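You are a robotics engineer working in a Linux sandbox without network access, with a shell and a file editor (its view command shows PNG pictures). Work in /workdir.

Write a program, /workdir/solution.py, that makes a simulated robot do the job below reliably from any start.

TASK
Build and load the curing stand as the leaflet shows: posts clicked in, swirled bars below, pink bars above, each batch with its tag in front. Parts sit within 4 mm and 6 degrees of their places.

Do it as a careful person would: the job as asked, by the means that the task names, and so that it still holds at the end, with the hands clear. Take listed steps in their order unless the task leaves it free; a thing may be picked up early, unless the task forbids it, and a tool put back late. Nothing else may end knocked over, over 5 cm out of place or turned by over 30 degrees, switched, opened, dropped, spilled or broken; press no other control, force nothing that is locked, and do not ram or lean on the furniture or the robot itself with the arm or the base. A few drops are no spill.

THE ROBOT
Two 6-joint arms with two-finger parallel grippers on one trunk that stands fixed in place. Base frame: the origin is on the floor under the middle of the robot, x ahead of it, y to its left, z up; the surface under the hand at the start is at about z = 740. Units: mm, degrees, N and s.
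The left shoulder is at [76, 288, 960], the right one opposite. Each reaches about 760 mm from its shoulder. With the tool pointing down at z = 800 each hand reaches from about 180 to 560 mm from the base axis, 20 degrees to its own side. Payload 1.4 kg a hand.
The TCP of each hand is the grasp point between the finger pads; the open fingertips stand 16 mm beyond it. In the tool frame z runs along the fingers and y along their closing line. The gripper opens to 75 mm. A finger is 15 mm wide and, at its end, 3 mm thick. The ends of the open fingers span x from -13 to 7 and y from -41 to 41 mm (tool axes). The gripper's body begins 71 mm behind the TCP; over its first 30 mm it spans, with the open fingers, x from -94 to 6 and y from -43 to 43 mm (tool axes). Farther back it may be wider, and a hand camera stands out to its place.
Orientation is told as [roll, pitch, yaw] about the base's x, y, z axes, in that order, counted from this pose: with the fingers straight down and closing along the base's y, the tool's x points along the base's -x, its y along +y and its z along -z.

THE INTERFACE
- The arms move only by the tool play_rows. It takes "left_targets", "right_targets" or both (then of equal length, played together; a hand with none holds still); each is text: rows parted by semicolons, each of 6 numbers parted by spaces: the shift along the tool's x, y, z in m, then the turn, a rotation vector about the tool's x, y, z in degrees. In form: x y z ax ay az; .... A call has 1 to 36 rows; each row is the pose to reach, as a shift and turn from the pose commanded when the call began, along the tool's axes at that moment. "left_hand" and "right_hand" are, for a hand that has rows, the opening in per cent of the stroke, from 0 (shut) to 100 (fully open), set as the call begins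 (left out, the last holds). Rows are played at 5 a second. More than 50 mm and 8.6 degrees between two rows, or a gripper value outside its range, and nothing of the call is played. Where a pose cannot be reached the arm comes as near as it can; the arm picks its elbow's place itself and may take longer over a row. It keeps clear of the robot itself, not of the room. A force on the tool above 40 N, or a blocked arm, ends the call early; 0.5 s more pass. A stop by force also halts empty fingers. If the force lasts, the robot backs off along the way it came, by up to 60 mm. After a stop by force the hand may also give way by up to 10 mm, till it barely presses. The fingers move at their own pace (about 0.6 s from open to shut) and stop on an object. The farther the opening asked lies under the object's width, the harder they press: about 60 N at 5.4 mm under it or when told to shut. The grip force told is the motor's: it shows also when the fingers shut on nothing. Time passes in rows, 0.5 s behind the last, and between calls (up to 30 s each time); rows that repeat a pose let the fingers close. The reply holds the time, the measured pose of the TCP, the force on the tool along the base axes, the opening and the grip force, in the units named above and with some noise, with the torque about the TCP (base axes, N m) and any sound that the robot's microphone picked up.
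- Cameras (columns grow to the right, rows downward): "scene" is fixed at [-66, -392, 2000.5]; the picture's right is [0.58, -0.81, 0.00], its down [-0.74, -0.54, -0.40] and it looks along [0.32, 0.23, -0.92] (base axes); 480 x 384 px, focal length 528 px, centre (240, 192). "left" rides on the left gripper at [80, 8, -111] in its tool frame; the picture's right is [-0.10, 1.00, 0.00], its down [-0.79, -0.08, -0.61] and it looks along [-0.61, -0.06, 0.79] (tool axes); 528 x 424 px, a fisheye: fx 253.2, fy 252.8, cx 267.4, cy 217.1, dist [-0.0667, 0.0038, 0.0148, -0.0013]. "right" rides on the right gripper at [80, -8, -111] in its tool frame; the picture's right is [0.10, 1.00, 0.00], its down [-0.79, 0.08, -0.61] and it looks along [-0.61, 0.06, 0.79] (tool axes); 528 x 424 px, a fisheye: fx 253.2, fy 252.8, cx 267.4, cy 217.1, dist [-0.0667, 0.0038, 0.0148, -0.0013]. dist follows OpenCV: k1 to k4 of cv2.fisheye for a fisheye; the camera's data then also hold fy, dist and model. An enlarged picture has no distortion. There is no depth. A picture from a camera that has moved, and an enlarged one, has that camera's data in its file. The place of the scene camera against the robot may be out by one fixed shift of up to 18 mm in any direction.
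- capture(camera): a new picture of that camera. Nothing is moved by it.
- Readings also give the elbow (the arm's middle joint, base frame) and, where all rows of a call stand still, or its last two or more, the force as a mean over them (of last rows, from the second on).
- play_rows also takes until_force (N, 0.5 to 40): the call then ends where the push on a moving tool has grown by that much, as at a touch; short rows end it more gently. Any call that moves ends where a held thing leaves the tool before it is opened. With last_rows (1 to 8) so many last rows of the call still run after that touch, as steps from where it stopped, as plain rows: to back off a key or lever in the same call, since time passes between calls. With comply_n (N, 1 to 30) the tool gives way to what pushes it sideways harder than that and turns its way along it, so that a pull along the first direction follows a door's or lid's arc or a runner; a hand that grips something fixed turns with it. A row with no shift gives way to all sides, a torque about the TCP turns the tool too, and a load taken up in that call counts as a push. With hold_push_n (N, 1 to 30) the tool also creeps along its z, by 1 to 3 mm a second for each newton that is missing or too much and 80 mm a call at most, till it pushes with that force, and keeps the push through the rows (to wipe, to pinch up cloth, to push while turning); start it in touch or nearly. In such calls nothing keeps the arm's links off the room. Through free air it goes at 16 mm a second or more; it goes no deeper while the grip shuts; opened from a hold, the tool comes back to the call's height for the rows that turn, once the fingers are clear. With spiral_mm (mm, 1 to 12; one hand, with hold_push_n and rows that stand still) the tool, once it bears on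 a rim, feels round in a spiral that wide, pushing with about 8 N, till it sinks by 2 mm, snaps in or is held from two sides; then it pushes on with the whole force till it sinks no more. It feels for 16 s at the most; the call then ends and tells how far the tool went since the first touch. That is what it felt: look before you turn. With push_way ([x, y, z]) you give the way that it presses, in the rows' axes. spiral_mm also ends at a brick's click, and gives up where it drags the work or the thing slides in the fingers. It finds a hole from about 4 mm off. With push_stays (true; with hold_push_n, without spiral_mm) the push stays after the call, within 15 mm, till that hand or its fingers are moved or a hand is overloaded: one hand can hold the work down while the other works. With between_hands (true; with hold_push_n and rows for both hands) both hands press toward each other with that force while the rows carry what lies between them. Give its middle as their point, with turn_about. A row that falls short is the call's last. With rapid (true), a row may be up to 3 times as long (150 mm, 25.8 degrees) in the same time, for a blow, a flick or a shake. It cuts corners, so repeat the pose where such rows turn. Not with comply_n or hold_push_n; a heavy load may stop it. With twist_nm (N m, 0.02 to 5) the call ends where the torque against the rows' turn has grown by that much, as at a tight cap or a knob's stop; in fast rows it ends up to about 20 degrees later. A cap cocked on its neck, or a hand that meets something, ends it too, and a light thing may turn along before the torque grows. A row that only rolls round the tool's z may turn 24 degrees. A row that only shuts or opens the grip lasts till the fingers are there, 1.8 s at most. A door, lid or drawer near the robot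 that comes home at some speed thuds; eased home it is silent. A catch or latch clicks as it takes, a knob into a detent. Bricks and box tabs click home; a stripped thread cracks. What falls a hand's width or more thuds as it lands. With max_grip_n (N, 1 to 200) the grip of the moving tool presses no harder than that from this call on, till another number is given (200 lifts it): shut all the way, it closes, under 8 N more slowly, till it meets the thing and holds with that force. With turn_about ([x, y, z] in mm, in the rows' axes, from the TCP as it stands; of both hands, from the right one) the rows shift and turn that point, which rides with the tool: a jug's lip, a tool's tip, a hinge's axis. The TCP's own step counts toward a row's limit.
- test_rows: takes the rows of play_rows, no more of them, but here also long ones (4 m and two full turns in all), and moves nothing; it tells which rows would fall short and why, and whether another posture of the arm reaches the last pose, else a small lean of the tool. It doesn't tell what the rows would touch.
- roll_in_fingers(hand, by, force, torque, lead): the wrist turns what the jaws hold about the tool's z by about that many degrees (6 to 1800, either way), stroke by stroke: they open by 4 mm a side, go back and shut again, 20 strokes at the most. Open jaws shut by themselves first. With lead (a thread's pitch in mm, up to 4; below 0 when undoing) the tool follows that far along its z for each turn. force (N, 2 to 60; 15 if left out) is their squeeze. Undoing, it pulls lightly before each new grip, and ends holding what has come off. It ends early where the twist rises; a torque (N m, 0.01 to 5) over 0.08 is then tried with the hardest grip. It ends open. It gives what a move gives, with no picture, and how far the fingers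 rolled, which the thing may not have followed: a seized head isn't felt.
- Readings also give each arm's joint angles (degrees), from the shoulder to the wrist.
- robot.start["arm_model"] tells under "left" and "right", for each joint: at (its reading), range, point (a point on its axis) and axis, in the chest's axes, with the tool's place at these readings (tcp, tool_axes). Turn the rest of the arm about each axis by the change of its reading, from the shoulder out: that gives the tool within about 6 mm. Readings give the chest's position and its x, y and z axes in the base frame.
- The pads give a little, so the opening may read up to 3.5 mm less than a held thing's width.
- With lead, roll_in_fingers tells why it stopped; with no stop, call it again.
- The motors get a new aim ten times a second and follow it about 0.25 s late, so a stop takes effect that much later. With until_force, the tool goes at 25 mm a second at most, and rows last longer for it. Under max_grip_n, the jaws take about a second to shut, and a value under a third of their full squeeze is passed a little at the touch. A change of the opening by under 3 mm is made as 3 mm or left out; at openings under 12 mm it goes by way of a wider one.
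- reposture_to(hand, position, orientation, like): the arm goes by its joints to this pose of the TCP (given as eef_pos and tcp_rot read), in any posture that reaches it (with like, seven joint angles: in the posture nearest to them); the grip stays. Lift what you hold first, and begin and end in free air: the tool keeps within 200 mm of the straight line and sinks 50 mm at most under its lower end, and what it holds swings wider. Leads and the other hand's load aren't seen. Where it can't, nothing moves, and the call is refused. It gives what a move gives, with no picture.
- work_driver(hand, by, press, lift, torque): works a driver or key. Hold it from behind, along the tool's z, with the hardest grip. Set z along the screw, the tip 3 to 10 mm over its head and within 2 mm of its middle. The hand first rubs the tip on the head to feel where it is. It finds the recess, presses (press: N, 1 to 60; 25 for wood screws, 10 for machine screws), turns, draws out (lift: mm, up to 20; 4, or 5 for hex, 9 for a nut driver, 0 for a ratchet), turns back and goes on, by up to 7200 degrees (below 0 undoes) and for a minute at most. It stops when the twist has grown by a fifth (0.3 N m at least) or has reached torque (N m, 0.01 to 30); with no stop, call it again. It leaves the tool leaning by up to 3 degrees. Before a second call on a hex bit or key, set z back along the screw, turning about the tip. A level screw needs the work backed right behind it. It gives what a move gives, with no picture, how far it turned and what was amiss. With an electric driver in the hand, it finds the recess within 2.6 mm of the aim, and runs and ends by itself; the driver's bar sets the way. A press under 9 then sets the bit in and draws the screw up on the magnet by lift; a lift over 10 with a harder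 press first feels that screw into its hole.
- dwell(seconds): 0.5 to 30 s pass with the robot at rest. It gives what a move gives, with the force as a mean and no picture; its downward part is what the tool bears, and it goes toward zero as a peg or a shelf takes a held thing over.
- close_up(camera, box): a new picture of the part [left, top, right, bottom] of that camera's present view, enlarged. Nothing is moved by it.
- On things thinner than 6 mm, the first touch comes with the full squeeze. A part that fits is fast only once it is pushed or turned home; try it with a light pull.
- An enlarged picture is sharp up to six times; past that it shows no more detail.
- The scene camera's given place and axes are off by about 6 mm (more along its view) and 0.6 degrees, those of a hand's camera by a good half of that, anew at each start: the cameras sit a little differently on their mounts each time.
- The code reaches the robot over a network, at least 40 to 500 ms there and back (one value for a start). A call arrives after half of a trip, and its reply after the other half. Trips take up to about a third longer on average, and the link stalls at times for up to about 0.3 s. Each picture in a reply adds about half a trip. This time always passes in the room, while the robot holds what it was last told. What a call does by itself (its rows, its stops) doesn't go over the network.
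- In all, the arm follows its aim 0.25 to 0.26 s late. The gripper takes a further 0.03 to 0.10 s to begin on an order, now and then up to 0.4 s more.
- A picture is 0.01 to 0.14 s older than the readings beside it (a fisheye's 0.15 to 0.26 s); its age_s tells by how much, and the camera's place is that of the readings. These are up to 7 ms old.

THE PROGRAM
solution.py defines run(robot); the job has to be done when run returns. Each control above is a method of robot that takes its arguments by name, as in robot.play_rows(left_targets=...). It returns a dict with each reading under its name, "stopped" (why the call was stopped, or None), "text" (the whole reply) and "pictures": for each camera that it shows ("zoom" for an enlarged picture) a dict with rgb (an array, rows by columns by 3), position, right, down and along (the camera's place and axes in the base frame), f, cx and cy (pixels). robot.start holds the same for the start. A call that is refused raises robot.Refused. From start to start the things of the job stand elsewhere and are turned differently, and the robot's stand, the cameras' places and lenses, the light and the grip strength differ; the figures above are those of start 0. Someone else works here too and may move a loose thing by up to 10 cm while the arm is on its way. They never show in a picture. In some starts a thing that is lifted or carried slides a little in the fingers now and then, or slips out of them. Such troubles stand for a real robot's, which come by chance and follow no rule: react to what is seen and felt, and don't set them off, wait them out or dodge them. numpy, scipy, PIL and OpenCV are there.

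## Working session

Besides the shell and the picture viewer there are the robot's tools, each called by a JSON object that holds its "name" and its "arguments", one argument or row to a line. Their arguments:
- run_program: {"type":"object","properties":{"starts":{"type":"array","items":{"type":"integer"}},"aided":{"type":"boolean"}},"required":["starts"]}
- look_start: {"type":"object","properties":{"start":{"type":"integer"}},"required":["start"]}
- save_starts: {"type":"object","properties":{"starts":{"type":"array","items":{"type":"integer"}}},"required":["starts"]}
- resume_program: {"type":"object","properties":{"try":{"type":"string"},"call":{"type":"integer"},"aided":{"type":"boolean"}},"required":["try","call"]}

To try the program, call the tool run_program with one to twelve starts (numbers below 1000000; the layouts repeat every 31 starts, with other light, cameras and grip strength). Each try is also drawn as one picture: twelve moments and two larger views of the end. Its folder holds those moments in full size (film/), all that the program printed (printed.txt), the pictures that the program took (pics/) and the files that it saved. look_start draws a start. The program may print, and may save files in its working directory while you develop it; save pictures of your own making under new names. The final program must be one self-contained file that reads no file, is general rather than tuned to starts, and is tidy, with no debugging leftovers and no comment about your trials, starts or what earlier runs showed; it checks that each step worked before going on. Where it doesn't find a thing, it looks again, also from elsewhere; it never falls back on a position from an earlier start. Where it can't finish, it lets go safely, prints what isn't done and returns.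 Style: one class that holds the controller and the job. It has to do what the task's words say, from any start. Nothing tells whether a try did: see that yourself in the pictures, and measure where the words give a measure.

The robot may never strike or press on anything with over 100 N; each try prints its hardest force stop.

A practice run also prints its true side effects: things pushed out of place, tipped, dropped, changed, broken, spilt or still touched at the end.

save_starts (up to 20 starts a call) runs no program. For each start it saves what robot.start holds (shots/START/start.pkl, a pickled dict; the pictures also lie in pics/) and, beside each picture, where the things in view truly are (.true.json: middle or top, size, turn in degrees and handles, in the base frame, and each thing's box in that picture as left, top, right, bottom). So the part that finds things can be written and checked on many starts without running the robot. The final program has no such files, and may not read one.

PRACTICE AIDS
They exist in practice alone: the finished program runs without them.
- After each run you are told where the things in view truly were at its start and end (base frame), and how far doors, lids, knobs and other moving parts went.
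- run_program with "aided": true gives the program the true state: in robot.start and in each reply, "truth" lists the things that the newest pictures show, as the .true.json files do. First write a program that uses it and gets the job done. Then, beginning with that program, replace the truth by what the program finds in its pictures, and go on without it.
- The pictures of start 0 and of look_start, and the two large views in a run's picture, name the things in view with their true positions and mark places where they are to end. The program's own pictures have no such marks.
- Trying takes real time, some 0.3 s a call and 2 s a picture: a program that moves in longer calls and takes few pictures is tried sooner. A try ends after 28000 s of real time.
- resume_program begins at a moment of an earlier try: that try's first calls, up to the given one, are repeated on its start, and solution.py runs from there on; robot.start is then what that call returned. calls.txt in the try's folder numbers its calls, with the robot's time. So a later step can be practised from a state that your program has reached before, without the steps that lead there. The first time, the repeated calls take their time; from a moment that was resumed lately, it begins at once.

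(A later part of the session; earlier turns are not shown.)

{"name": "run_program", "arguments": {
  "starts": [224,225,226,227,228,229,230,231,233,235,236,237]
}}

```text
start 224: the program ran to its end; ended at 1379 s after 714 calls; force stops 0; side effects: none; picture: runs/070_start224/film.png
truly, at the start (base frame, mm): bottom slatted shelf middle [413.0, -81.0, 748.0], turned -94.0 degrees; green-ended shelf middle [240.0, -80.0, 748.0], turned -88.0 degrees; swirled soap bar middle [211.0, 163.0, 770.0], turned -90.0 degrees; swirled soap bar middle [262.0, 151.0, 770.0], turned -94.0 degrees; swirled soap bar middle [343.0, 186.0, 770.0], turned -91.0 degrees; swirled soap bar middle [391.0, 204.0, 770.0], turned -94.0 degrees; swirled soap bar middle [446.0, 172.0, 770.0], turned -79.0 degrees; swirled soap bar middle [526.0, 193.0, 770.0], turned -77.0 degrees; batch tag middle [547.0, 79.0, 764.0], turned -94.0 degrees; rose clay soap bar middle [209.0, -362.0, 770.0], turned -104.0 degrees; rose clay soap bar middle [267.0, -352.0, 770.0], turned -95.0 degrees; rose clay soap bar middle [314.0, -323.0, 770.0], turned -90.0 degrees; rose clay soap bar middle [370.0, -334.0, 770.0], turned -88.0 degrees; rose clay soap bar middle [447.0, -346.0, 770.0], turned -92.0 degrees; rose clay soap bar middle [519.0, -315.0, 770.0], turned -112.0 degrees; batch tag middle [529.0, -190.0, 764.0], turned -94.0 degrees
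truly, at the end (base frame, mm): bottom slatted shelf middle [412.0, -81.0, 748.0], turned -94.0 degrees; green-ended shelf middle [413.0, -80.0, 851.0], turned -94.0 degrees; swirled soap bar middle [425.0, -11.0, 778.0], turned -4.0 degrees; swirled soap bar middle [413.0, -200.0, 778.0], turned 177.0 degrees; swirled soap bar middle [416.0, -152.0, 778.0], turned 177.0 degrees; swirled soap bar middle [420.0, -107.0, 778.0], turned -4.0 degrees; swirled soap bar middle [421.0, -57.0, 778.0], turned -4.0 degrees; swirled soap bar middle [429.0, 38.0, 778.0], turned -4.0 degrees; batch tag middle [356.0, -76.0, 763.0], turned -94.0 degrees; rose clay soap bar middle [169.0, -347.0, 754.0], turned -100.0 degrees; rose clay soap bar middle [428.0, 38.0, 880.0], turned 177.0 degrees; rose clay soap bar middle [426.0, -8.0, 880.0], turned -4.0 degrees; rose clay soap bar middle [422.0, -58.0, 880.0], turned -3.0 degrees; rose clay soap bar middle [420.0, -103.0, 880.0], turned 177.0 degrees; rose clay soap bar middle [416.0, -152.0, 880.0], turned 177.0 degrees; batch tag middle [349.0, 161.0, 758.0], turned -89.0 degrees
Stopped because no arm reaches. Not in place: pink bar (1), rose tag (1).

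start 225: the program ran to its end; ended at 1230 s after 734 calls; force stops 0; side effects: none; picture: runs/070_start225/film.png
truly, at the start (base frame, mm): bottom slatted shelf middle [422.0, 80.0, 748.0], turned -91.0 degrees; green-ended shelf middle [240.0, 82.0, 748.0], turned -91.0 degrees; swirled soap bar middle [209.0, 319.0, 770.0], turned -78.0 degrees; swirled soap bar middle [266.0, 348.0, 770.0], turned -87.0 degrees; swirled soap bar middle [322.0, 323.0, 770.0], turned -83.0 degrees; swirled soap bar middle [401.0, 369.0, 770.0], turned -88.0 degrees; swirled soap bar middle [450.0, 326.0, 770.0], turned -86.0 degrees; swirled soap bar middle [525.0, 344.0, 770.0], turned -100.0 degrees; batch tag middle [558.0, 204.0, 764.0], turned -96.0 degrees; rose clay soap bar middle [207.0, -153.0, 770.0], turned -101.0 degrees; rose clay soap bar middle [263.0, -180.0, 770.0], turned -90.0 degrees; rose clay soap bar middle [327.0, -212.0, 770.0], turned -100.0 degrees; rose clay soap bar middle [397.0, -187.0, 770.0], turned -91.0 degrees; rose clay soap bar middle [457.0, -193.0, 770.0], turned -86.0 degrees; rose clay soap bar middle [529.0, -164.0, 770.0], turned -56.0 degrees; batch tag middle [530.0, -65.0, 764.0], turned -96.0 degrees
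truly, at the end (base frame, mm): bottom slatted shelf middle [421.0, 80.0, 748.0], turned -91.0 degrees; green-ended shelf middle [422.0, 80.0, 851.0], turned -91.0 degrees; swirled soap bar middle [426.0, 7.0, 778.0], turned 179.0 degrees; swirled soap bar middle [429.0, -41.0, 778.0], turned -1.0 degrees; swirled soap bar middle [429.0, 57.0, 778.0], turned -1.0 degrees; swirled soap bar middle [429.0, 104.0, 778.0], turned -1.0 degrees; swirled soap bar middle [432.0, 151.0, 778.0], turned -1.0 degrees; swirled soap bar middle [432.0, 200.0, 778.0], turned 179.0 degrees; batch tag middle [365.0, 82.0, 763.0], turned -91.0 degrees; rose clay soap bar middle [431.0, 103.0, 880.0], turned -1.0 degrees; rose clay soap bar middle [430.0, 199.0, 880.0], turned -1.0 degrees; rose clay soap bar middle [432.0, 151.0, 880.0], turned -1.0 degrees; rose clay soap bar middle [429.0, 56.0, 880.0], turned 179.0 degrees; rose clay soap bar middle [429.0, 8.0, 880.0], turned 179.0 degrees; rose clay soap bar middle [427.0, -41.0, 880.0], turned -1.0 degrees; batch tag middle [365.0, 80.0, 865.0], turned -91.0 degrees
The stand is built and loaded.

start 226: the program ran to its end; ended at 1168 s after 656 calls; force stops 0; side effects: none; picture: runs/070_start226/film.png
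truly, at the start (base frame, mm): bottom slatted shelf middle [470.0, -122.0, 748.0], turned -89.0 degrees; green-ended shelf middle [285.0, -132.0, 748.0], turned -89.0 degrees; swirled soap bar middle [267.0, 124.0, 770.0], turned -101.0 degrees; swirled soap bar middle [330.0, 137.0, 770.0], turned -82.0 degrees; swirled soap bar middle [380.0, 111.0, 770.0], turned -92.0 degrees; swirled soap bar middle [434.0, 165.0, 770.0], turned -90.0 degrees; swirled soap bar middle [492.0, 130.0, 770.0], turned -103.0 degrees; swirled soap bar middle [590.0, 153.0, 770.0], turned -91.0 degrees; batch tag middle [607.0, 32.0, 764.0], turned -96.0 degrees; rose clay soap bar middle [246.0, -363.0, 770.0], turned -98.0 degrees; rose clay soap bar middle [323.0, -402.0, 770.0], turned -77.0 degrees; rose clay soap bar middle [386.0, -363.0, 770.0], turned -96.0 degrees; rose clay soap bar middle [451.0, -382.0, 770.0], turned -92.0 degrees; rose clay soap bar middle [511.0, -398.0, 770.0], turned -89.0 degrees; rose clay soap bar middle [626.0, -367.0, 770.0], turned -107.0 degrees; batch tag middle [578.0, -237.0, 764.0], turned -96.0 degrees
truly, at the end (base frame, mm): bottom slatted shelf middle [470.0, -122.0, 748.0], turned -89.0 degrees; green-ended shelf middle [469.0, -121.0, 851.0], turned -88.0 degrees; swirled soap bar middle [481.0, -242.0, 778.0], turned -179.0 degrees; swirled soap bar middle [481.0, -194.0, 778.0], turned -178.0 degrees; swirled soap bar middle [477.0, -145.0, 778.0], turned -178.0 degrees; swirled soap bar middle [476.0, -98.0, 778.0], turned 1.0 degrees; swirled soap bar middle [476.0, -50.0, 778.0], turned -179.0 degrees; swirled soap bar middle [475.0, -1.0, 778.0], turned 1.0 degrees; batch tag middle [413.0, -122.0, 763.0], turned -88.0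 degrees; rose clay soap bar middle [475.0, 0.0, 880.0], turned 2.0 degrees; rose clay soap bar middle [476.0, -48.0, 880.0], turned 2.0 degrees; rose clay soap bar middle [477.0, -96.0, 880.0], turned 2.0 degrees; rose clay soap bar middle [479.0, -145.0, 880.0], turned 2.0 degrees; rose clay soap bar middle [481.0, -192.0, 880.0], turned -179.0 degrees; rose clay soap bar middle [483.0, -240.0, 880.0], turned 2.0 degrees; batch tag middle [413.0, -123.0, 865.0], turned -88.0 degrees
The stand is built and loaded.

start 227: the program ran to its end; ended at 1328 s after 758 calls; force stops 0; side effects: none; picture: runs/070_start227/film.png
truly, at the start (base frame, mm): bottom slatted shelf middle [409.0, -64.0, 748.0], turned -91.0 degrees; green-ended shelf middle [257.0, -63.0, 748.0], turned -90.0 degrees; swirled soap bar middle [215.0, 218.0, 770.0], turned -94.0 degrees; swirled soap bar middle [272.0, 199.0, 770.0], turned -86.0 degrees; swirled soap bar middle [322.0, 215.0, 770.0], turned -94.0 degrees; swirled soap bar middle [398.0, 168.0, 770.0], turned -97.0 degrees; swirled soap bar middle [454.0, 184.0, 770.0], turned -86.0 degrees; swirled soap bar middle [522.0, 218.0, 770.0], turned -103.0 degrees; batch tag middle [527.0, 63.0, 764.0], turned -87.0 degrees; rose clay soap bar middle [204.0, -304.0, 770.0], turned -80.0 degrees; rose clay soap bar middle [282.0, -354.0, 770.0], turned -93.0 degrees; rose clay soap bar middle [335.0, -329.0, 770.0], turned -93.0 degrees; rose clay soap bar middle [399.0, -309.0, 770.0], turned -98.0 degrees; rose clay soap bar middle [462.0, -358.0, 770.0], turned -93.0 degrees; rose clay soap bar middle [568.0, -310.0, 770.0], turned -91.0 degrees; batch tag middle [541.0, -207.0, 764.0], turned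 -87.0 degrees
truly, at the end (base frame, mm): bottom slatted shelf middle [408.0, -64.0, 748.0], turned -90.0 degrees; green-ended shelf middle [408.0, -63.0, 851.0], turned -91.0 degrees; swirled soap bar middle [415.0, -184.0, 778.0], turned 180.0 degrees; swirled soap bar middle [416.0, -136.0, 778.0], turned 180.0 degrees; swirled soap bar middle [415.0, -88.0, 778.0], turned 0.0 degrees; swirled soap bar middle [416.0, -39.0, 778.0], turned 180.0 degrees; swirled soap bar middle [417.0, 8.0, 778.0], turned 0.0 degrees; swirled soap bar middle [418.0, 54.0, 778.0], turned 180.0 degrees; batch tag middle [352.0, -63.0, 763.0], turned -90.0 degrees; rose clay soap bar middle [415.0, -184.0, 880.0], turned 180.0 degrees; rose clay soap bar middle [417.0, 58.0, 880.0], turned 0.0 degrees; rose clay soap bar middle [418.0, 9.0, 880.0], turned 0.0 degrees; rose clay soap bar middle [415.0, -39.0, 880.0], turned 0.0 degrees; rose clay soap bar middle [416.0, -86.0, 880.0], turned 180.0 degrees; rose clay soap bar middle [416.0, -135.0, 880.0], turned 0.0 degrees; batch tag middle [352.0, -63.0, 865.0], turned -91.0 degrees
The stand is built and loaded.

start 228: the program ran to its end; ended at 1471 s after 782 calls; force stops 0; side effects: none; picture: runs/070_start228/film.png
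truly, at the start (base frame, mm): bottom slatted shelf middle [415.0, 30.0, 748.0], turned -90.0 degrees; green-ended shelf middle [242.0, 31.0, 748.0], turned -88.0 degrees; swirled soap bar middle [189.0, 266.0, 770.0], turned -85.0 degrees; swirled soap bar middle [243.0, 294.0, 770.0], turned -96.0 degrees; swirled soap bar middle [303.0, 302.0, 770.0], turned -97.0 degrees; swirled soap bar middle [382.0, 265.0, 770.0], turned -85.0 degrees; swirled soap bar middle [455.0, 264.0, 770.0], turned -83.0 degrees; swirled soap bar middle [542.0, 291.0, 770.0], turned -87.0 degrees; batch tag middle [544.0, 158.0, 764.0], turned -95.0 degrees; rose clay soap bar middle [196.0, -242.0, 770.0], turned -87.0 degrees; rose clay soap bar middle [260.0, -211.0, 770.0], turned -81.0 degrees; rose clay soap bar middle [332.0, -244.0, 770.0], turned -104.0 degrees; rose clay soap bar middle [399.0, -247.0, 770.0], turned -88.0 degrees; rose clay soap bar middle [458.0, -231.0, 770.0], turned -95.0 degrees; rose clay soap bar middle [535.0, -220.0, 770.0], turned -107.0 degrees; batch tag middle [522.0, -111.0, 764.0], turned -95.0 degrees
truly, at the end (base frame, mm): bottom slatted shelf middle [414.0, 28.0, 748.0], turned -90.0 degrees; green-ended shelf middle [414.0, 28.0, 851.0], turned -90.0 degrees; swirled soap bar middle [422.0, 149.0, 778.0], turned -180.0 degrees; swirled soap bar middle [424.0, -92.0, 778.0], turned 0.0 degrees; swirled soap bar middle [423.0, -43.0, 778.0], turned -179.0 degrees; swirled soap bar middle [422.0, 5.0, 778.0], turned 0.0 degrees; swirled soap bar middle [423.0, 51.0, 778.0], turned 0.0 degrees; swirled soap bar middle [423.0, 101.0, 778.0], turned 0.0 degrees; batch tag middle [358.0, 29.0, 763.0], turned -90.0 degrees; rose clay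 soap bar middle [423.0, -92.0, 880.0], turned -180.0 degrees; rose clay soap bar middle [424.0, 148.0, 880.0], turned 0.0 degrees; rose clay soap bar middle [424.0, 53.0, 880.0], turned -179.0 degrees; rose clay soap bar middle [423.0, 5.0, 880.0], turned -179.0 degrees; rose clay soap bar middle [422.0, 102.0, 880.0], turned -179.0 degrees; rose clay soap bar middle [423.0, -44.0, 880.0], turned -179.0 degrees; batch tag middle [358.0, 27.0, 865.0], turned -89.0 degrees
The stand is built and loaded.

start 229: the program ran to its end; ended at 1267 s after 684 calls; force stops 0; side effects: none; picture: runs/070_start229/film.png
truly, at the start (base frame, mm): bottom slatted shelf middle [415.0, -70.0, 748.0], turned -90.0 degrees; green-ended shelf middle [231.0, -86.0, 748.0], turned -89.0 degrees; swirled soap bar middle [197.0, 203.0, 770.0], turned -102.0 degrees; swirled soap bar middle [260.0, 157.0, 770.0], turned -96.0 degrees; swirled soap bar middle [314.0, 165.0, 770.0], turned -83.0 degrees; swirled soap bar middle [401.0, 187.0, 770.0], turned -84.0 degrees; swirled soap bar middle [461.0, 170.0, 770.0], turned -91.0 degrees; swirled soap bar middle [523.0, 159.0, 770.0], turned -93.0 degrees; batch tag middle [517.0, 49.0, 764.0], turned -87.0 degrees; rose clay soap bar middle [216.0, -347.0, 770.0], turned -78.0 degrees; rose clay soap bar middle [280.0, -337.0, 770.0], turned -91.0 degrees; rose clay soap bar middle [336.0, -303.0, 770.0], turned -87.0 degrees; rose clay soap bar middle [397.0, -306.0, 770.0], turned -96.0 degrees; rose clay soap bar middle [453.0, -355.0, 770.0], turned -87.0 degrees; rose clay soap bar middle [542.0, -352.0, 770.0], turned -64.0 degrees; batch tag middle [531.0, -221.0, 764.0], turned -87.0 degrees
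truly, at the end (base frame, mm): bottom slatted shelf middle [414.0, -69.0, 748.0], turned -89.0 degrees; green-ended shelf middle [415.0, -69.0, 851.0], turned -89.0 degrees; swirled soap bar middle [422.0, 50.0, 778.0], turned 0.0 degrees; swirled soap bar middle [425.0, -189.0, 778.0], turned -180.0 degrees; swirled soap bar middle [424.0, -142.0, 778.0], turned -180.0 degrees; swirled soap bar middle [423.0, -92.0, 778.0], turned 1.0 degrees; swirled soap bar middle [422.0, -45.0, 778.0], turned -1.0 degrees; swirled soap bar middle [422.0, 3.0, 778.0], turned 0.0 degrees; batch tag middle [356.0, -69.0, 763.0], turned -89.0 degrees; rose clay soap bar middle [423.0, 53.0, 880.0], turned 0.0 degrees; rose clay soap bar middle [422.0, 5.0, 880.0], turned 1.0 degrees; rose clay soap bar middle [424.0, -45.0, 880.0], turned 1.0 degrees; rose clay soap bar middle [424.0, -91.0, 880.0], turned 1.0 degrees; rose clay soap bar middle [423.0, -140.0, 880.0], turned 1.0 degrees; rose clay soap bar middle [425.0, -189.0, 880.0], turned 1.0 degrees; batch tag middle [358.0, -68.0, 865.0], turned -90.0 degrees
The stand is built and loaded.

start 230: the program ran to its end; ended at 1343 s after 649 calls; force stops 0; side effects: none; picture: runs/070_start230/film.png
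truly, at the start (base frame, mm): bottom slatted shelf middle [425.0, 80.0, 748.0], turned -88.0 degrees; green-ended shelf middle [257.0, 89.0, 748.0], turned -87.0 degrees; swirled soap bar middle [204.0, 344.0, 770.0], turned -87.0 degrees; swirled soap bar middle [269.0, 360.0, 770.0], turned -94.0 degrees; swirled soap bar middle [317.0, 329.0, 770.0], turned -88.0 degrees; swirled soap bar middle [391.0, 328.0, 770.0], turned -79.0 degrees; swirled soap bar middle [462.0, 345.0, 770.0], turned -95.0 degrees; swirled soap bar middle [534.0, 353.0, 770.0], turned -71.0 degrees; batch tag middle [539.0, 208.0, 764.0], turned -90.0 degrees; rose clay soap bar middle [198.0, -191.0, 770.0], turned -103.0 degrees; rose clay soap bar middle [260.0, -202.0, 770.0], turned -83.0 degrees; rose clay soap bar middle [324.0, -192.0, 770.0], turned -107.0 degrees; rose clay soap bar middle [388.0, -199.0, 770.0], turned -96.0 degrees; rose clay soap bar middle [444.0, -180.0, 770.0], turned -78.0 degrees; rose clay soap bar middle [528.0, -159.0, 770.0], turned -88.0 degrees; batch tag middle [539.0, -62.0, 764.0], turned -90.0 degrees
truly, at the end (base frame, mm): bottom slatted shelf middle [425.0, 79.0, 748.0], turned -88.0 degrees; green-ended shelf middle [425.0, 80.0, 851.0], turned -88.0 degrees; swirled soap bar middle [434.0, 55.0, 778.0], turned 2.0 degrees; swirled soap bar middle [436.0, -41.0, 778.0], turned -178.0 degrees; swirled soap bar middle [435.0, 8.0, 778.0], turned 2.0 degrees; swirled soap bar middle [431.0, 103.0, 778.0], turned 2.0 degrees; swirled soap bar middle [432.0, 151.0, 778.0], turned -178.0 degrees; swirled soap bar middle [429.0, 200.0, 778.0], turned 2.0 degrees; batch tag middle [368.0, 78.0, 763.0], turned -88.0 degrees; rose clay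 soap bar middle [438.0, -40.0, 880.0], turned 2.0 degrees; rose clay soap bar middle [430.0, 198.0, 880.0], turned 2.0 degrees; rose clay soap bar middle [432.0, 152.0, 880.0], turned 2.0 degrees; rose clay soap bar middle [433.0, 57.0, 880.0], turned -178.0 degrees; rose clay soap bar middle [434.0, 104.0, 880.0], turned -178.0 degrees; rose clay soap bar middle [435.0, 9.0, 880.0], turned -178.0 degrees; batch tag middle [368.0, 77.0, 865.0], turned -88.0 degrees
The stand is built and loaded.

start 231: the program ran to its end; ended at 1474 s after 715 calls; force stops 0; side effects: none; picture: runs/070_start231/film.png
truly, at the start (base frame, mm): bottom slatted shelf middle [416.0, 87.0, 748.0], turned -88.0 degrees; green-ended shelf middle [244.0, 87.0, 748.0], turned -86.0 degrees; swirled soap bar middle [192.0, 326.0, 770.0], turned -73.0 degrees; swirled soap bar middle [276.0, 326.0, 770.0], turned -97.0 degrees; swirled soap bar middle [339.0, 369.0, 770.0], turned -85.0 degrees; swirled soap bar middle [405.0, 330.0, 770.0], turned -91.0 degrees; swirled soap bar middle [450.0, 331.0, 770.0], turned -89.0 degrees; swirled soap bar middle [563.0, 356.0, 770.0], turned -79.0 degrees; batch tag middle [550.0, 218.0, 764.0], turned -92.0 degrees; rose clay soap bar middle [200.0, -209.0, 770.0], turned -97.0 degrees; rose clay soap bar middle [257.0, -175.0, 770.0], turned -102.0 degrees; rose clay soap bar middle [326.0, -174.0, 770.0], turned -77.0 degrees; rose clay soap bar middle [390.0, -196.0, 770.0], turned -99.0 degrees; rose clay soap bar middle [459.0, -191.0, 770.0], turned -93.0 degrees; rose clay soap bar middle [580.0, -174.0, 770.0], turned -125.0 degrees; batch tag middle [541.0, -52.0, 764.0], turned -92.0 degrees
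truly, at the end (base frame, mm): bottom slatted shelf middle [416.0, 87.0, 748.0], turned -88.0 degrees; green-ended shelf middle [415.0, 87.0, 851.0], turned -88.0 degrees; swirled soap bar middle [419.0, 206.0, 778.0], turned -178.0 degrees; swirled soap bar middle [429.0, -32.0, 778.0], turned -178.0 degrees; swirled soap bar middle [427.0, 16.0, 778.0], turned 2.0 degrees; swirled soap bar middle [425.0, 63.0, 778.0], turned 2.0 degrees; swirled soap bar middle [422.0, 112.0, 778.0], turned 2.0 degrees; swirled soap bar middle [419.0, 160.0, 778.0], turned 2.0 degrees; batch tag middle [358.0, 86.0, 763.0], turned -88.0 degrees; rose clay soap bar middle [423.0, 111.0, 880.0], turned 2.0 degrees; rose clay soap bar middle [418.0, 207.0, 880.0], turned 2.0 degrees; rose clay soap bar middle [422.0, 160.0, 880.0], turned 2.0 degrees; rose clay soap bar middle [426.0, 62.0, 880.0], turned -177.0 degrees; rose clay soap bar middle [426.0, 15.0, 880.0], turned -177.0 degrees; rose clay soap bar middle [430.0, -33.0, 880.0], turned -177.0 degrees; batch tag middle [359.0, 84.0, 865.0], turned -88.0 degrees
The stand is built and loaded.

start 233: the program ran to its end; ended at 1178 s after 672 calls; force stops 0; side effects: none; picture: runs/070_start233/film.png
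truly, at the start (base frame, mm): bottom slatted shelf middle [415.0, 80.0, 748.0], turned -90.0 degrees; green-ended shelf middle [246.0, 69.0, 748.0], turned -91.0 degrees; swirled soap bar middle [206.0, 312.0, 770.0], turned -80.0 degrees; swirled soap bar middle [280.0, 351.0, 770.0], turned -96.0 degrees; swirled soap bar middle [335.0, 351.0, 770.0], turned -93.0 degrees; swirled soap bar middle [384.0, 310.0, 770.0], turned -91.0 degrees; swirled soap bar middle [443.0, 350.0, 770.0], turned -105.0 degrees; swirled soap bar middle [505.0, 355.0, 770.0], turned -102.0 degrees; batch tag middle [526.0, 224.0, 764.0], turned -91.0 degrees; rose clay soap bar middle [203.0, -174.0, 770.0], turned -67.0 degrees; rose clay soap bar middle [270.0, -169.0, 770.0], turned -92.0 degrees; rose clay soap bar middle [332.0, -181.0, 770.0], turned -80.0 degrees; rose clay soap bar middle [390.0, -171.0, 770.0], turned -88.0 degrees; rose clay soap bar middle [449.0, -157.0, 770.0], turned -70.0 degrees; rose clay soap bar middle [522.0, -190.0, 770.0], turned -105.0 degrees; batch tag middle [520.0, -46.0, 764.0], turned -91.0 degrees
truly, at the end (base frame, mm): bottom slatted shelf middle [414.0, 80.0, 748.0], turned -90.0 degrees; green-ended shelf middle [414.0, 80.0, 851.0], turned -90.0 degrees; swirled soap bar middle [421.0, -39.0, 778.0], turned -180.0 degrees; swirled soap bar middle [422.0, 7.0, 778.0], turned 180.0 degrees; swirled soap bar middle [424.0, 54.0, 778.0], turned 0.0 degrees; swirled soap bar middle [422.0, 104.0, 778.0], turned 0.0 degrees; swirled soap bar middle [422.0, 153.0, 778.0], turned 180.0 degrees; swirled soap bar middle [421.0, 200.0, 778.0], turned -180.0 degrees; batch tag middle [357.0, 80.0, 763.0], turned -90.0 degrees; rose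 clay soap bar middle [424.0, -40.0, 880.0], turned -179.0 degrees; rose clay soap bar middle [421.0, 201.0, 880.0], turned 0.0 degrees; rose clay soap bar middle [423.0, 152.0, 880.0], turned 0.0 degrees; rose clay soap bar middle [423.0, 105.0, 880.0], turned -180.0 degrees; rose clay soap bar middle [423.0, 56.0, 880.0], turned -179.0 degrees; rose clay soap bar middle [422.0, 7.0, 880.0], turned -180.0 degrees; batch tag middle [358.0, 80.0, 865.0], turned -90.0 degrees
The stand is built and loaded.

start 235: the program ran to its end; ended at 1115 s after 641 calls; force stops 0; side effects: none; picture: runs/070_start235/film.png
truly, at the start (base frame, mm): bottom slatted shelf middle [417.0, -61.0, 748.0], turned -89.0 degrees; green-ended shelf middle [251.0, -86.0, 748.0], turned -91.0 degrees; swirled soap bar middle [197.0, 154.0, 770.0], turned -92.0 degrees; swirled soap bar middle [264.0, 172.0, 770.0], turned -70.0 degrees; swirled soap bar middle [329.0, 197.0, 770.0], turned -88.0 degrees; swirled soap bar middle [402.0, 201.0, 770.0], turned -95.0 degrees; swirled soap bar middle [458.0, 196.0, 770.0], turned -94.0 degrees; swirled soap bar middle [518.0, 173.0, 770.0], turned -87.0 degrees; batch tag middle [526.0, 55.0, 764.0], turned -90.0 degrees; rose clay soap bar middle [204.0, -344.0, 770.0], turned -98.0 degrees; rose clay soap bar middle [258.0, -338.0, 770.0], turned -95.0 degrees; rose clay soap bar middle [327.0, -364.0, 770.0], turned -82.0 degrees; rose clay soap bar middle [394.0, -304.0, 770.0], turned -76.0 degrees; rose clay soap bar middle [456.0, -327.0, 770.0], turned -87.0 degrees; rose clay soap bar middle [526.0, -338.0, 770.0], turned -110.0 degrees; batch tag middle [527.0, -215.0, 764.0], turned -90.0 degrees
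truly, at the end (base frame, mm): bottom slatted shelf middle [418.0, -61.0, 748.0], turned -89.0 degrees; green-ended shelf middle [418.0, -62.0, 851.0], turned -89.0 degrees; swirled soap bar middle [423.0, 59.0, 778.0], turned 2.0 degrees; swirled soap bar middle [429.0, -181.0, 778.0], turned -179.0 degrees; swirled soap bar middle [428.0, -133.0, 778.0], turned -179.0 degrees; swirled soap bar middle [427.0, -86.0, 778.0], turned 1.0 degrees; swirled soap bar middle [427.0, -38.0, 778.0], turned 1.0 degrees; swirled soap bar middle [425.0, 9.0, 778.0], turned 1.0 degrees; batch tag middle [362.0, -62.0, 763.0], turned -89.0 degrees; rose clay soap bar middle [429.0, -180.0, 880.0], turned 2.0 degrees; rose clay soap bar middle [424.0, 59.0, 880.0], turned 1.0 degrees; rose clay soap bar middle [424.0, 12.0, 880.0], turned 2.0 degrees; rose clay soap bar middle [425.0, -37.0, 880.0], turned 2.0 degrees; rose clay soap bar middle [426.0, -85.0, 880.0], turned -179.0 degrees; rose clay soap bar middle [426.0, -133.0, 880.0], turned -178.0 degrees; batch tag middle [361.0, -62.0, 865.0], turned -89.0 degrees
The stand is built and loaded.

start 236: the program ran to its end; ended at 1262 s after 754 calls; force stops 0; side effects: none; picture: runs/070_start236/film.png
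truly, at the start (base frame, mm): bottom slatted shelf middle [465.0, -56.0, 748.0], turned -87.0 degrees; green-ended shelf middle [287.0, -65.0, 748.0], turned -90.0 degrees; swirled soap bar middle [249.0, 203.0, 770.0], turned -75.0 degrees; swirled soap bar middle [314.0, 196.0, 770.0], turned -75.0 degrees; swirled soap bar middle [391.0, 192.0, 770.0], turned -85.0 degrees; swirled soap bar middle [452.0, 177.0, 770.0], turned -94.0 degrees; swirled soap bar middle [500.0, 191.0, 770.0], turned -90.0 degrees; swirled soap bar middle [602.0, 206.0, 770.0], turned -68.0 degrees; batch tag middle [586.0, 66.0, 764.0], turned -90.0 degrees; rose clay soap bar middle [324.0, -418.0, 770.0], turned -89.0 degrees; rose clay soap bar middle [319.0, -313.0, 770.0], turned -92.0 degrees; rose clay soap bar middle [379.0, -302.0, 770.0], turned -77.0 degrees; rose clay soap bar middle [448.0, -329.0, 770.0], turned -86.0 degrees; rose clay soap bar middle [508.0, -334.0, 770.0], turned -80.0 degrees; rose clay soap bar middle [575.0, -347.0, 770.0], turned -106.0 degrees; batch tag middle [585.0, -204.0, 764.0], turned -90.0 degrees
truly, at the end (base frame, mm): bottom slatted shelf middle [466.0, -56.0, 748.0], turned -87.0 degrees; green-ended shelf middle [465.0, -57.0, 851.0], turned -87.0 degrees; swirled soap bar middle [479.0, -176.0, 778.0], turned -177.0 degrees; swirled soap bar middle [477.0, -126.0, 778.0], turned -177.0 degrees; swirled soap bar middle [476.0, -79.0, 778.0], turned 3.0 degrees; swirled soap bar middle [473.0, -32.0, 778.0], turned 3.0 degrees; swirled soap bar middle [471.0, 15.0, 778.0], turned 2.0 degrees; swirled soap bar middle [468.0, 63.0, 778.0], turned 2.0 degrees; batch tag middle [409.0, -59.0, 763.0], turned -87.0 degrees; rose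 clay soap bar middle [467.0, 65.0, 880.0], turned 3.0 degrees; rose clay soap bar middle [469.0, 16.0, 880.0], turned 3.0 degrees; rose clay soap bar middle [473.0, -32.0, 880.0], turned 3.0 degrees; rose clay soap bar middle [473.0, -81.0, 880.0], turned -177.0 degrees; rose clay soap bar middle [475.0, -129.0, 880.0], turned 3.0 degrees; rose clay soap bar middle [479.0, -176.0, 880.0], turned -177.0 degrees; batch tag middle [408.0, -59.0, 865.0], turned -88.0 degrees
The stand is built and loaded.

start 237: the program ran to its end; ended at 1498 s after 715 calls; force stops 0; side effects: none; picture: runs/070_start237/film.png
truly, at the start (base frame, mm): bottom slatted shelf middle [452.0, 27.0, 748.0], turned 89.0 degrees; green-ended shelf middle [284.0, 10.0, 748.0], turned -90.0 degrees; swirled soap bar middle [245.0, 269.0, 770.0], turned -99.0 degrees; swirled soap bar middle [316.0, 301.0, 770.0], turned -95.0 degrees; swirled soap bar middle [381.0, 308.0, 770.0], turned -82.0 degrees; swirled soap bar middle [435.0, 295.0, 770.0], turned -95.0 degrees; swirled soap bar middle [501.0, 307.0, 770.0], turned -88.0 degrees; swirled soap bar middle [584.0, 281.0, 770.0], turned -109.0 degrees; batch tag middle [560.0, 172.0, 764.0], turned -87.0 degrees; rose clay soap bar middle [261.0, -278.0, 770.0], turned -84.0 degrees; rose clay soap bar middle [328.0, -246.0, 770.0], turned -94.0 degrees; rose clay soap bar middle [387.0, -210.0, 770.0], turned -95.0 degrees; rose clay soap bar middle [450.0, -205.0, 770.0], turned -87.0 degrees; rose clay soap bar middle [501.0, -253.0, 770.0], turned -91.0 degrees; rose clay soap bar middle [570.0, -236.0, 770.0], turned -68.0 degrees; batch tag middle [574.0, -98.0, 764.0], turned -87.0 degrees
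truly, at the end (base frame, mm): bottom slatted shelf middle [452.0, 27.0, 748.0], turned -91.0 degrees; green-ended shelf middle [452.0, 27.0, 851.0], turned -91.0 degrees; swirled soap bar middle [458.0, -92.0, 778.0], turned -1.0 degrees; swirled soap bar middle [459.0, -46.0, 778.0], turned 179.0 degrees; swirled soap bar middle [459.0, 2.0, 778.0], turned -1.0 degrees; swirled soap bar middle [460.0, 50.0, 778.0], turned 179.0 degrees; swirled soap bar middle [462.0, 98.0, 778.0], turned -1.0 degrees; swirled soap bar middle [461.0, 147.0, 778.0], turned 179.0 degrees; batch tag middle [395.0, 29.0, 763.0], turned -91.0 degrees; rose clay soap bar middle [463.0, 148.0, 880.0], turned -1.0 degrees; rose clay soap bar middle [463.0, 100.0, 880.0], turned 0.0 degrees; rose clay soap bar middle [461.0, 52.0, 880.0], turned 180.0 degrees; rose clay soap bar middle [460.0, 3.0, 880.0], turned 180.0 degrees; rose clay soap bar middle [460.0, -44.0, 880.0], turned 180.0 degrees; rose clay soap bar middle [459.0, -92.0, 880.0], turned 180.0 degrees; batch tag middle [395.0, 28.0, 865.0], turned -91.0 degrees
The stand is built and loaded.
```

View /workdir/runs/070_start224/film.png

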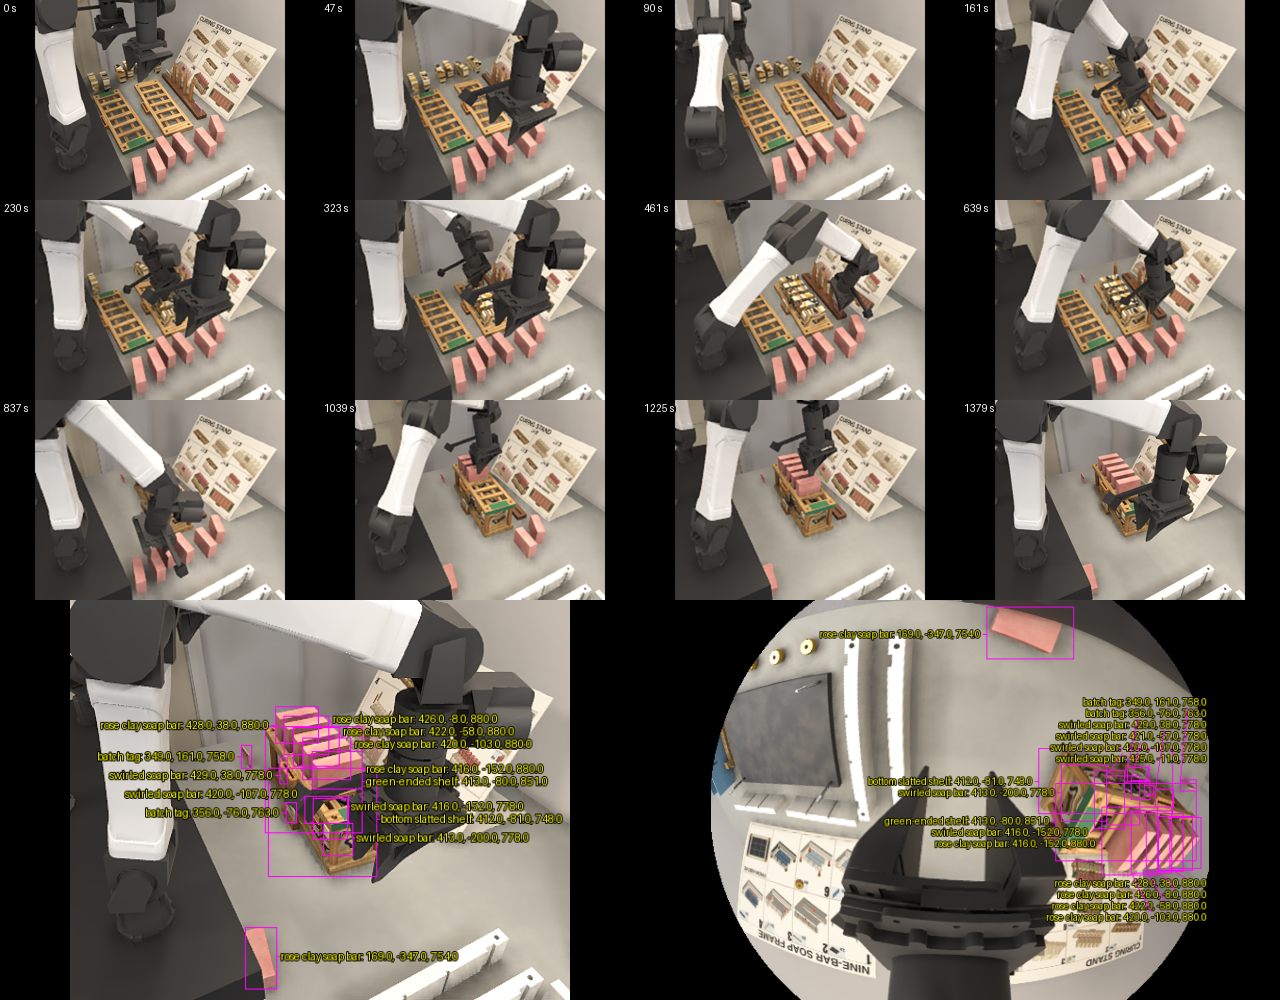

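```bash
cd /workdir && ls runs/070_start224 && cat runs/070_start224/printed.txt && ls runs/070_start224/pics | tail -30 && tail -100 runs/070_start224/calls.txt | cut -c1-200
```

```text
calls.txt
film
film.png
pics
printed.txt
solution.py
Stopped because no arm reaches. Not in place: pink bar (1), rose tag (1).
735_right.json
735_right.png
738_right.json
738_right.png
741_right.json
741_right.png
748_right.json
748_right.png
751_right.json
751_right.png
753_right.json
753_right.png
755_right.json
755_right.png
757_right.json
757_right.png
760_right.json
760_right.png
763_right.json
763_right.png
764_right.json
764_right.png
765_right.json
765_right.png
766_right.json
766_right.png
768_right.json
768_right.png
769_right.json
769_right.png
615 1040.9 s capture
616 1042.8 s play_rows
617 1042.8 s capture
618 1044.3 s play_rows
619 1044.3 s capture
620 1045.8 s play_rows
621 1045.8 s capture
622 1047.8 s play_rows
623 1047.9 s capture
624 1049.8 s play_rows
625 1049.8 s capture
626 1051.7 s play_rows
627 1051.8 s capture
628 1053.2 s play_rows
629 1054.5 s play_rows
630 1055.6 s play_rows
631 1056.9 s play_rows
632 1057.0 s capture
633 1059.0 s play_rows
634 1059.0 s capture
635 1060.9 s play_rows
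636 1061.0 s capture
637 1062.9 s play_rows
638 1062.9 s capture
639 1064.3 s play_rows
640 1067.5 s play_rows
641 1067.5 s capture
642 1075.6 s play_rows
643 1077.6 s play_rows
644 1077.7 s capture
645 1079.4 s dwell
646 1079.4 s capture
647 1080.8 s play_rows
648 1081.9 s play_rows
649 1083.1 s play_rows
650 1086.1 s play_rows
651 1087.3 s play_rows
652 1089.8 s play_rows
653 1091.6 s play_rows
654 1099.5 s play_rows
655 1102.3 s play_rows
656 1102.3 s capture
657 1103.7 s play_rows
658 1104.9 s play_rows
659 1105.0 s capture
660 1107.0 s play_rows
661 1107.1 s capture
662 1108.5 s play_rows
663 1110.1 s play_rows
664 1110.2 s capture
665 1111.5 s play_rows
666 1114.7 s play_rows
667 1114.7 s capture
668 1122.8 s play_rows
669 1122.9 s capture
670 1124.2 s play_rows
671 1127.0 s play_rows
672 1128.2 s play_rows
673 1130.8 s play_rows
674 1132.5 s play_rows
675 1136.0 s play_rows
676 1140.1 s play_rows
677 1147.9 s play_rows
678 1148.7 s play_rows
679 1148.8 s capture
680 1152.8 s play_rows
681 1152.9 s capture
682 1158.9 s play_rows
683 1158.9 s capture
684 1160.9 s play_rows
685 1165.5 s play_rows
686 1165.5 s capture
687 1166.9 s play_rows
688 1169.7 s play_rows
689 1172.4 s play_rows
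690 1174.4 s play_rows
691 1182.3 s play_rows
692 1183.8 s play_rows
693 1183.9 s capture
694 1185.3 s play_rows
695 1186.5 s play_rows
696 1186.5 s capture
697 1187.9 s play_rows
698 1188.0 s capture
699 1190.0 s play_rows
700 1190.1 s capture
701 1191.9 s play_rows
702 1192.0 s capture
703 1193.3 s play_rows
704 1196.5 s play_rows
705 1196.5 s capture
706 1224.8 s play_rows
707 1224.9 s capture
708 1249.8 s capture
709 1274.7 s capture
710 1299.4 s capture
711 1324.8 s capture
712 1349.3 s capture
713 1375.0 s play_rows
714 1379.0 s play_rows
```

```bash
cd /workdir && ls runs/070_start224/pics | grep png | tr '\n' ' ' | cut -c1-6000; sed -n 470,560p runs/070_start224/calls.txt | tr '\n' ';'; cat runs/070_start224/pics/600_right.json 2>/dev/null | head -20
```

```text
000_left.png 000_right.png 000_scene.png 005_left.png 008_left.png 011_left.png 014_left.png 016_left.png 019_left.png 023_right.png 026_right.png 029_right.png 031_right.png 034_right.png 039_right.png 041_right.png 044_right.png 047_right.png 052_right.png 053_zoom.png 058_right.png 061_right.png 063_right.png 067_right.png 069_right.png 071_right.png 075_right.png 078_right.png 081_right.png 084_right.png 086_right.png 090_right.png 091_zoom.png 096_right.png 100_right.png 105_right.png 107_right.png 109_right.png 111_right.png 113_right.png 116_right.png 118_right.png 120_right.png 124_right.png 127_right.png 129_right.png 132_right.png 139_left.png 141_left.png 143_left.png 147_left.png 148_zoom.png 153_left.png 158_left.png 160_left.png 162_left.png 167_left.png 170_left.png 172_left.png 175_left.png 178_left.png 183_left.png 184_zoom.png 189_left.png 197_left.png 199_left.png 201_left.png 204_left.png 207_left.png 209_left.png 214_left.png 215_zoom.png 219_left.png 225_left.png 231_left.png 233_left.png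 235_left.png 238_left.png 241_left.png 246_left.png 247_zoom.png 250_left.png 255_left.png 257_left.png 259_left.png 262_left.png 264_left.png 267_left.png 273_left.png 274_zoom.png 275_left.png 276_zoom.png 280_left.png 281_zoom.png 291_left.png 292_zoom.png 295_left.png 296_zoom.png 298_left.png 299_zoom.png 301_left.png 302_zoom.png 305_left.png 312_right.png 316_right.png 325_right.png 327_right.png 331_right.png 332_zoom.png 336_right.png 337_zoom.png 341_right.png 346_left.png 349_left.png 352_left.png 359_left.png 360_zoom.png 362_left.png 363_zoom.png 372_left.png 373_zoom.png 381_left.png 382_zoom.png 390_left.png 394_right.png 398_right.png 401_right.png 410_right.png 411_zoom.png 415_right.png 416_zoom.png 425_right.png 426_zoom.png 430_right.png 431_zoom.png 438_right.png 439_zoom.png 448_right.png 452_left.png 461_left.png 462_zoom.png 469_left.png 470_zoom.png 474_left.png 475_zoom.png 480_left.png 481_zoom.png 489_left.png 492_right.png 503_right.png 504_zoom.png 506_right.png 507_zoom.png 510_right.png 511_zoom.png 516_right.png 517_zoom.png 525_right.png 527_right.png 529_right.png 537_right.png 543_right.png 545_right.png 547_right.png 549_right.png 552_right.png 555_right.png 559_right.png 565_right.png 570_right.png 573_right.png 575_right.png 577_right.png 580_right.png 584_right.png 586_right.png 594_right.png 596_right.png 599_right.png 604_right.png 611_right.png 615_right.png 617_right.png 619_right.png 622_right.png 626_right.png 634_right.png 637_right.png 639_right.png 641_right.png 644_right.png 646_right.png 649_right.png 651_right.png 653_right.png 655_right.png 660_right.png 662_right.png 664_right.png 668_right.png 670_right.png 672_right.png 674_right.png 676_right.png 678_right.png 680_right.png 685_right.png 687_right.png 689_right.png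 691_right.png 694_right.png 697_right.png 699_right.png 710_right.png 713_right.png 715_right.png 718_right.png 721_right.png 723_right.png 733_right.png 735_right.png 738_right.png 741_right.png 748_right.png 751_right.png 753_right.png 755_right.png 757_right.png 760_right.png 763_right.png 764_right.png 765_right.png 766_right.png 768_right.png 769_right.png 
470 770.5 s close_up;471 771.8 s play_rows;472 773.4 s play_rows;473 775.0 s play_rows;474 776.6 s play_rows;475 778.1 s play_rows;476 779.1 s play_rows;477 783.7 s play_rows;478 783.8 s capture;479 790.6 s play_rows;480 790.7 s capture;481 792.0 s play_rows;482 792.1 s capture;483 794.8 s play_rows;484 796.0 s play_rows;485 797.2 s play_rows;486 799.6 s play_rows;487 802.3 s play_rows;488 808.0 s play_rows;489 808.1 s capture;490 809.5 s play_rows;491 810.6 s play_rows;492 811.8 s play_rows;493 813.0 s play_rows;494 814.2 s play_rows;495 814.2 s capture;496 815.6 s play_rows;497 815.7 s capture;498 817.7 s play_rows;499 817.7 s capture;500 820.4 s play_rows;501 820.5 s capture;502 821.8 s play_rows;503 824.4 s play_rows;504 824.4 s capture;505 832.9 s play_rows;506 834.6 s play_rows;507 834.7 s capture;508 836.1 s play_rows;509 837.2 s play_rows;510 837.3 s capture;511 841.5 s play_rows;512 843.8 s play_rows;513 846.2 s play_rows;514 854.1 s play_rows;515 857.6 s play_rows;516 857.6 s capture;517 859.1 s play_rows;518 860.3 s play_rows;519 861.4 s play_rows;520 862.6 s play_rows;521 862.7 s capture;522 864.1 s play_rows;523 865.3 s play_rows;524 865.3 s capture;525 867.3 s play_rows;526 867.4 s capture;527 868.9 s play_rows;528 869.0 s capture;529 871.1 s play_rows;530 875.3 s play_rows;531 875.4 s capture;532 883.7 s play_rows;533 885.9 s play_rows;534 885.9 s capture;535 887.3 s play_rows;536 887.3 s capture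;537 891.7 s play_rows;538 894.5 s play_rows;539 897.1 s play_rows;540 900.4 s play_rows;541 904.2 s play_rows;542 912.1 s play_rows;543 915.0 s play_rows;544 915.1 s capture;545 919.3 s play_rows;546 919.4 s capture;547 927.5 s play_rows;548 928.6 s play_rows;549 928.7 s capture;550 935.3 s play_rows;551 943.2 s play_rows;552 946.4 s play_rows;553 946.4 s capture;554 947.8 s play_rows;555 951.6 s play_rows;556 954.1 s play_rows;557 956.5 s play_rows;558 964.4 s play_rows;559 965.3 s play_rows;560 965.4 s capture;
```

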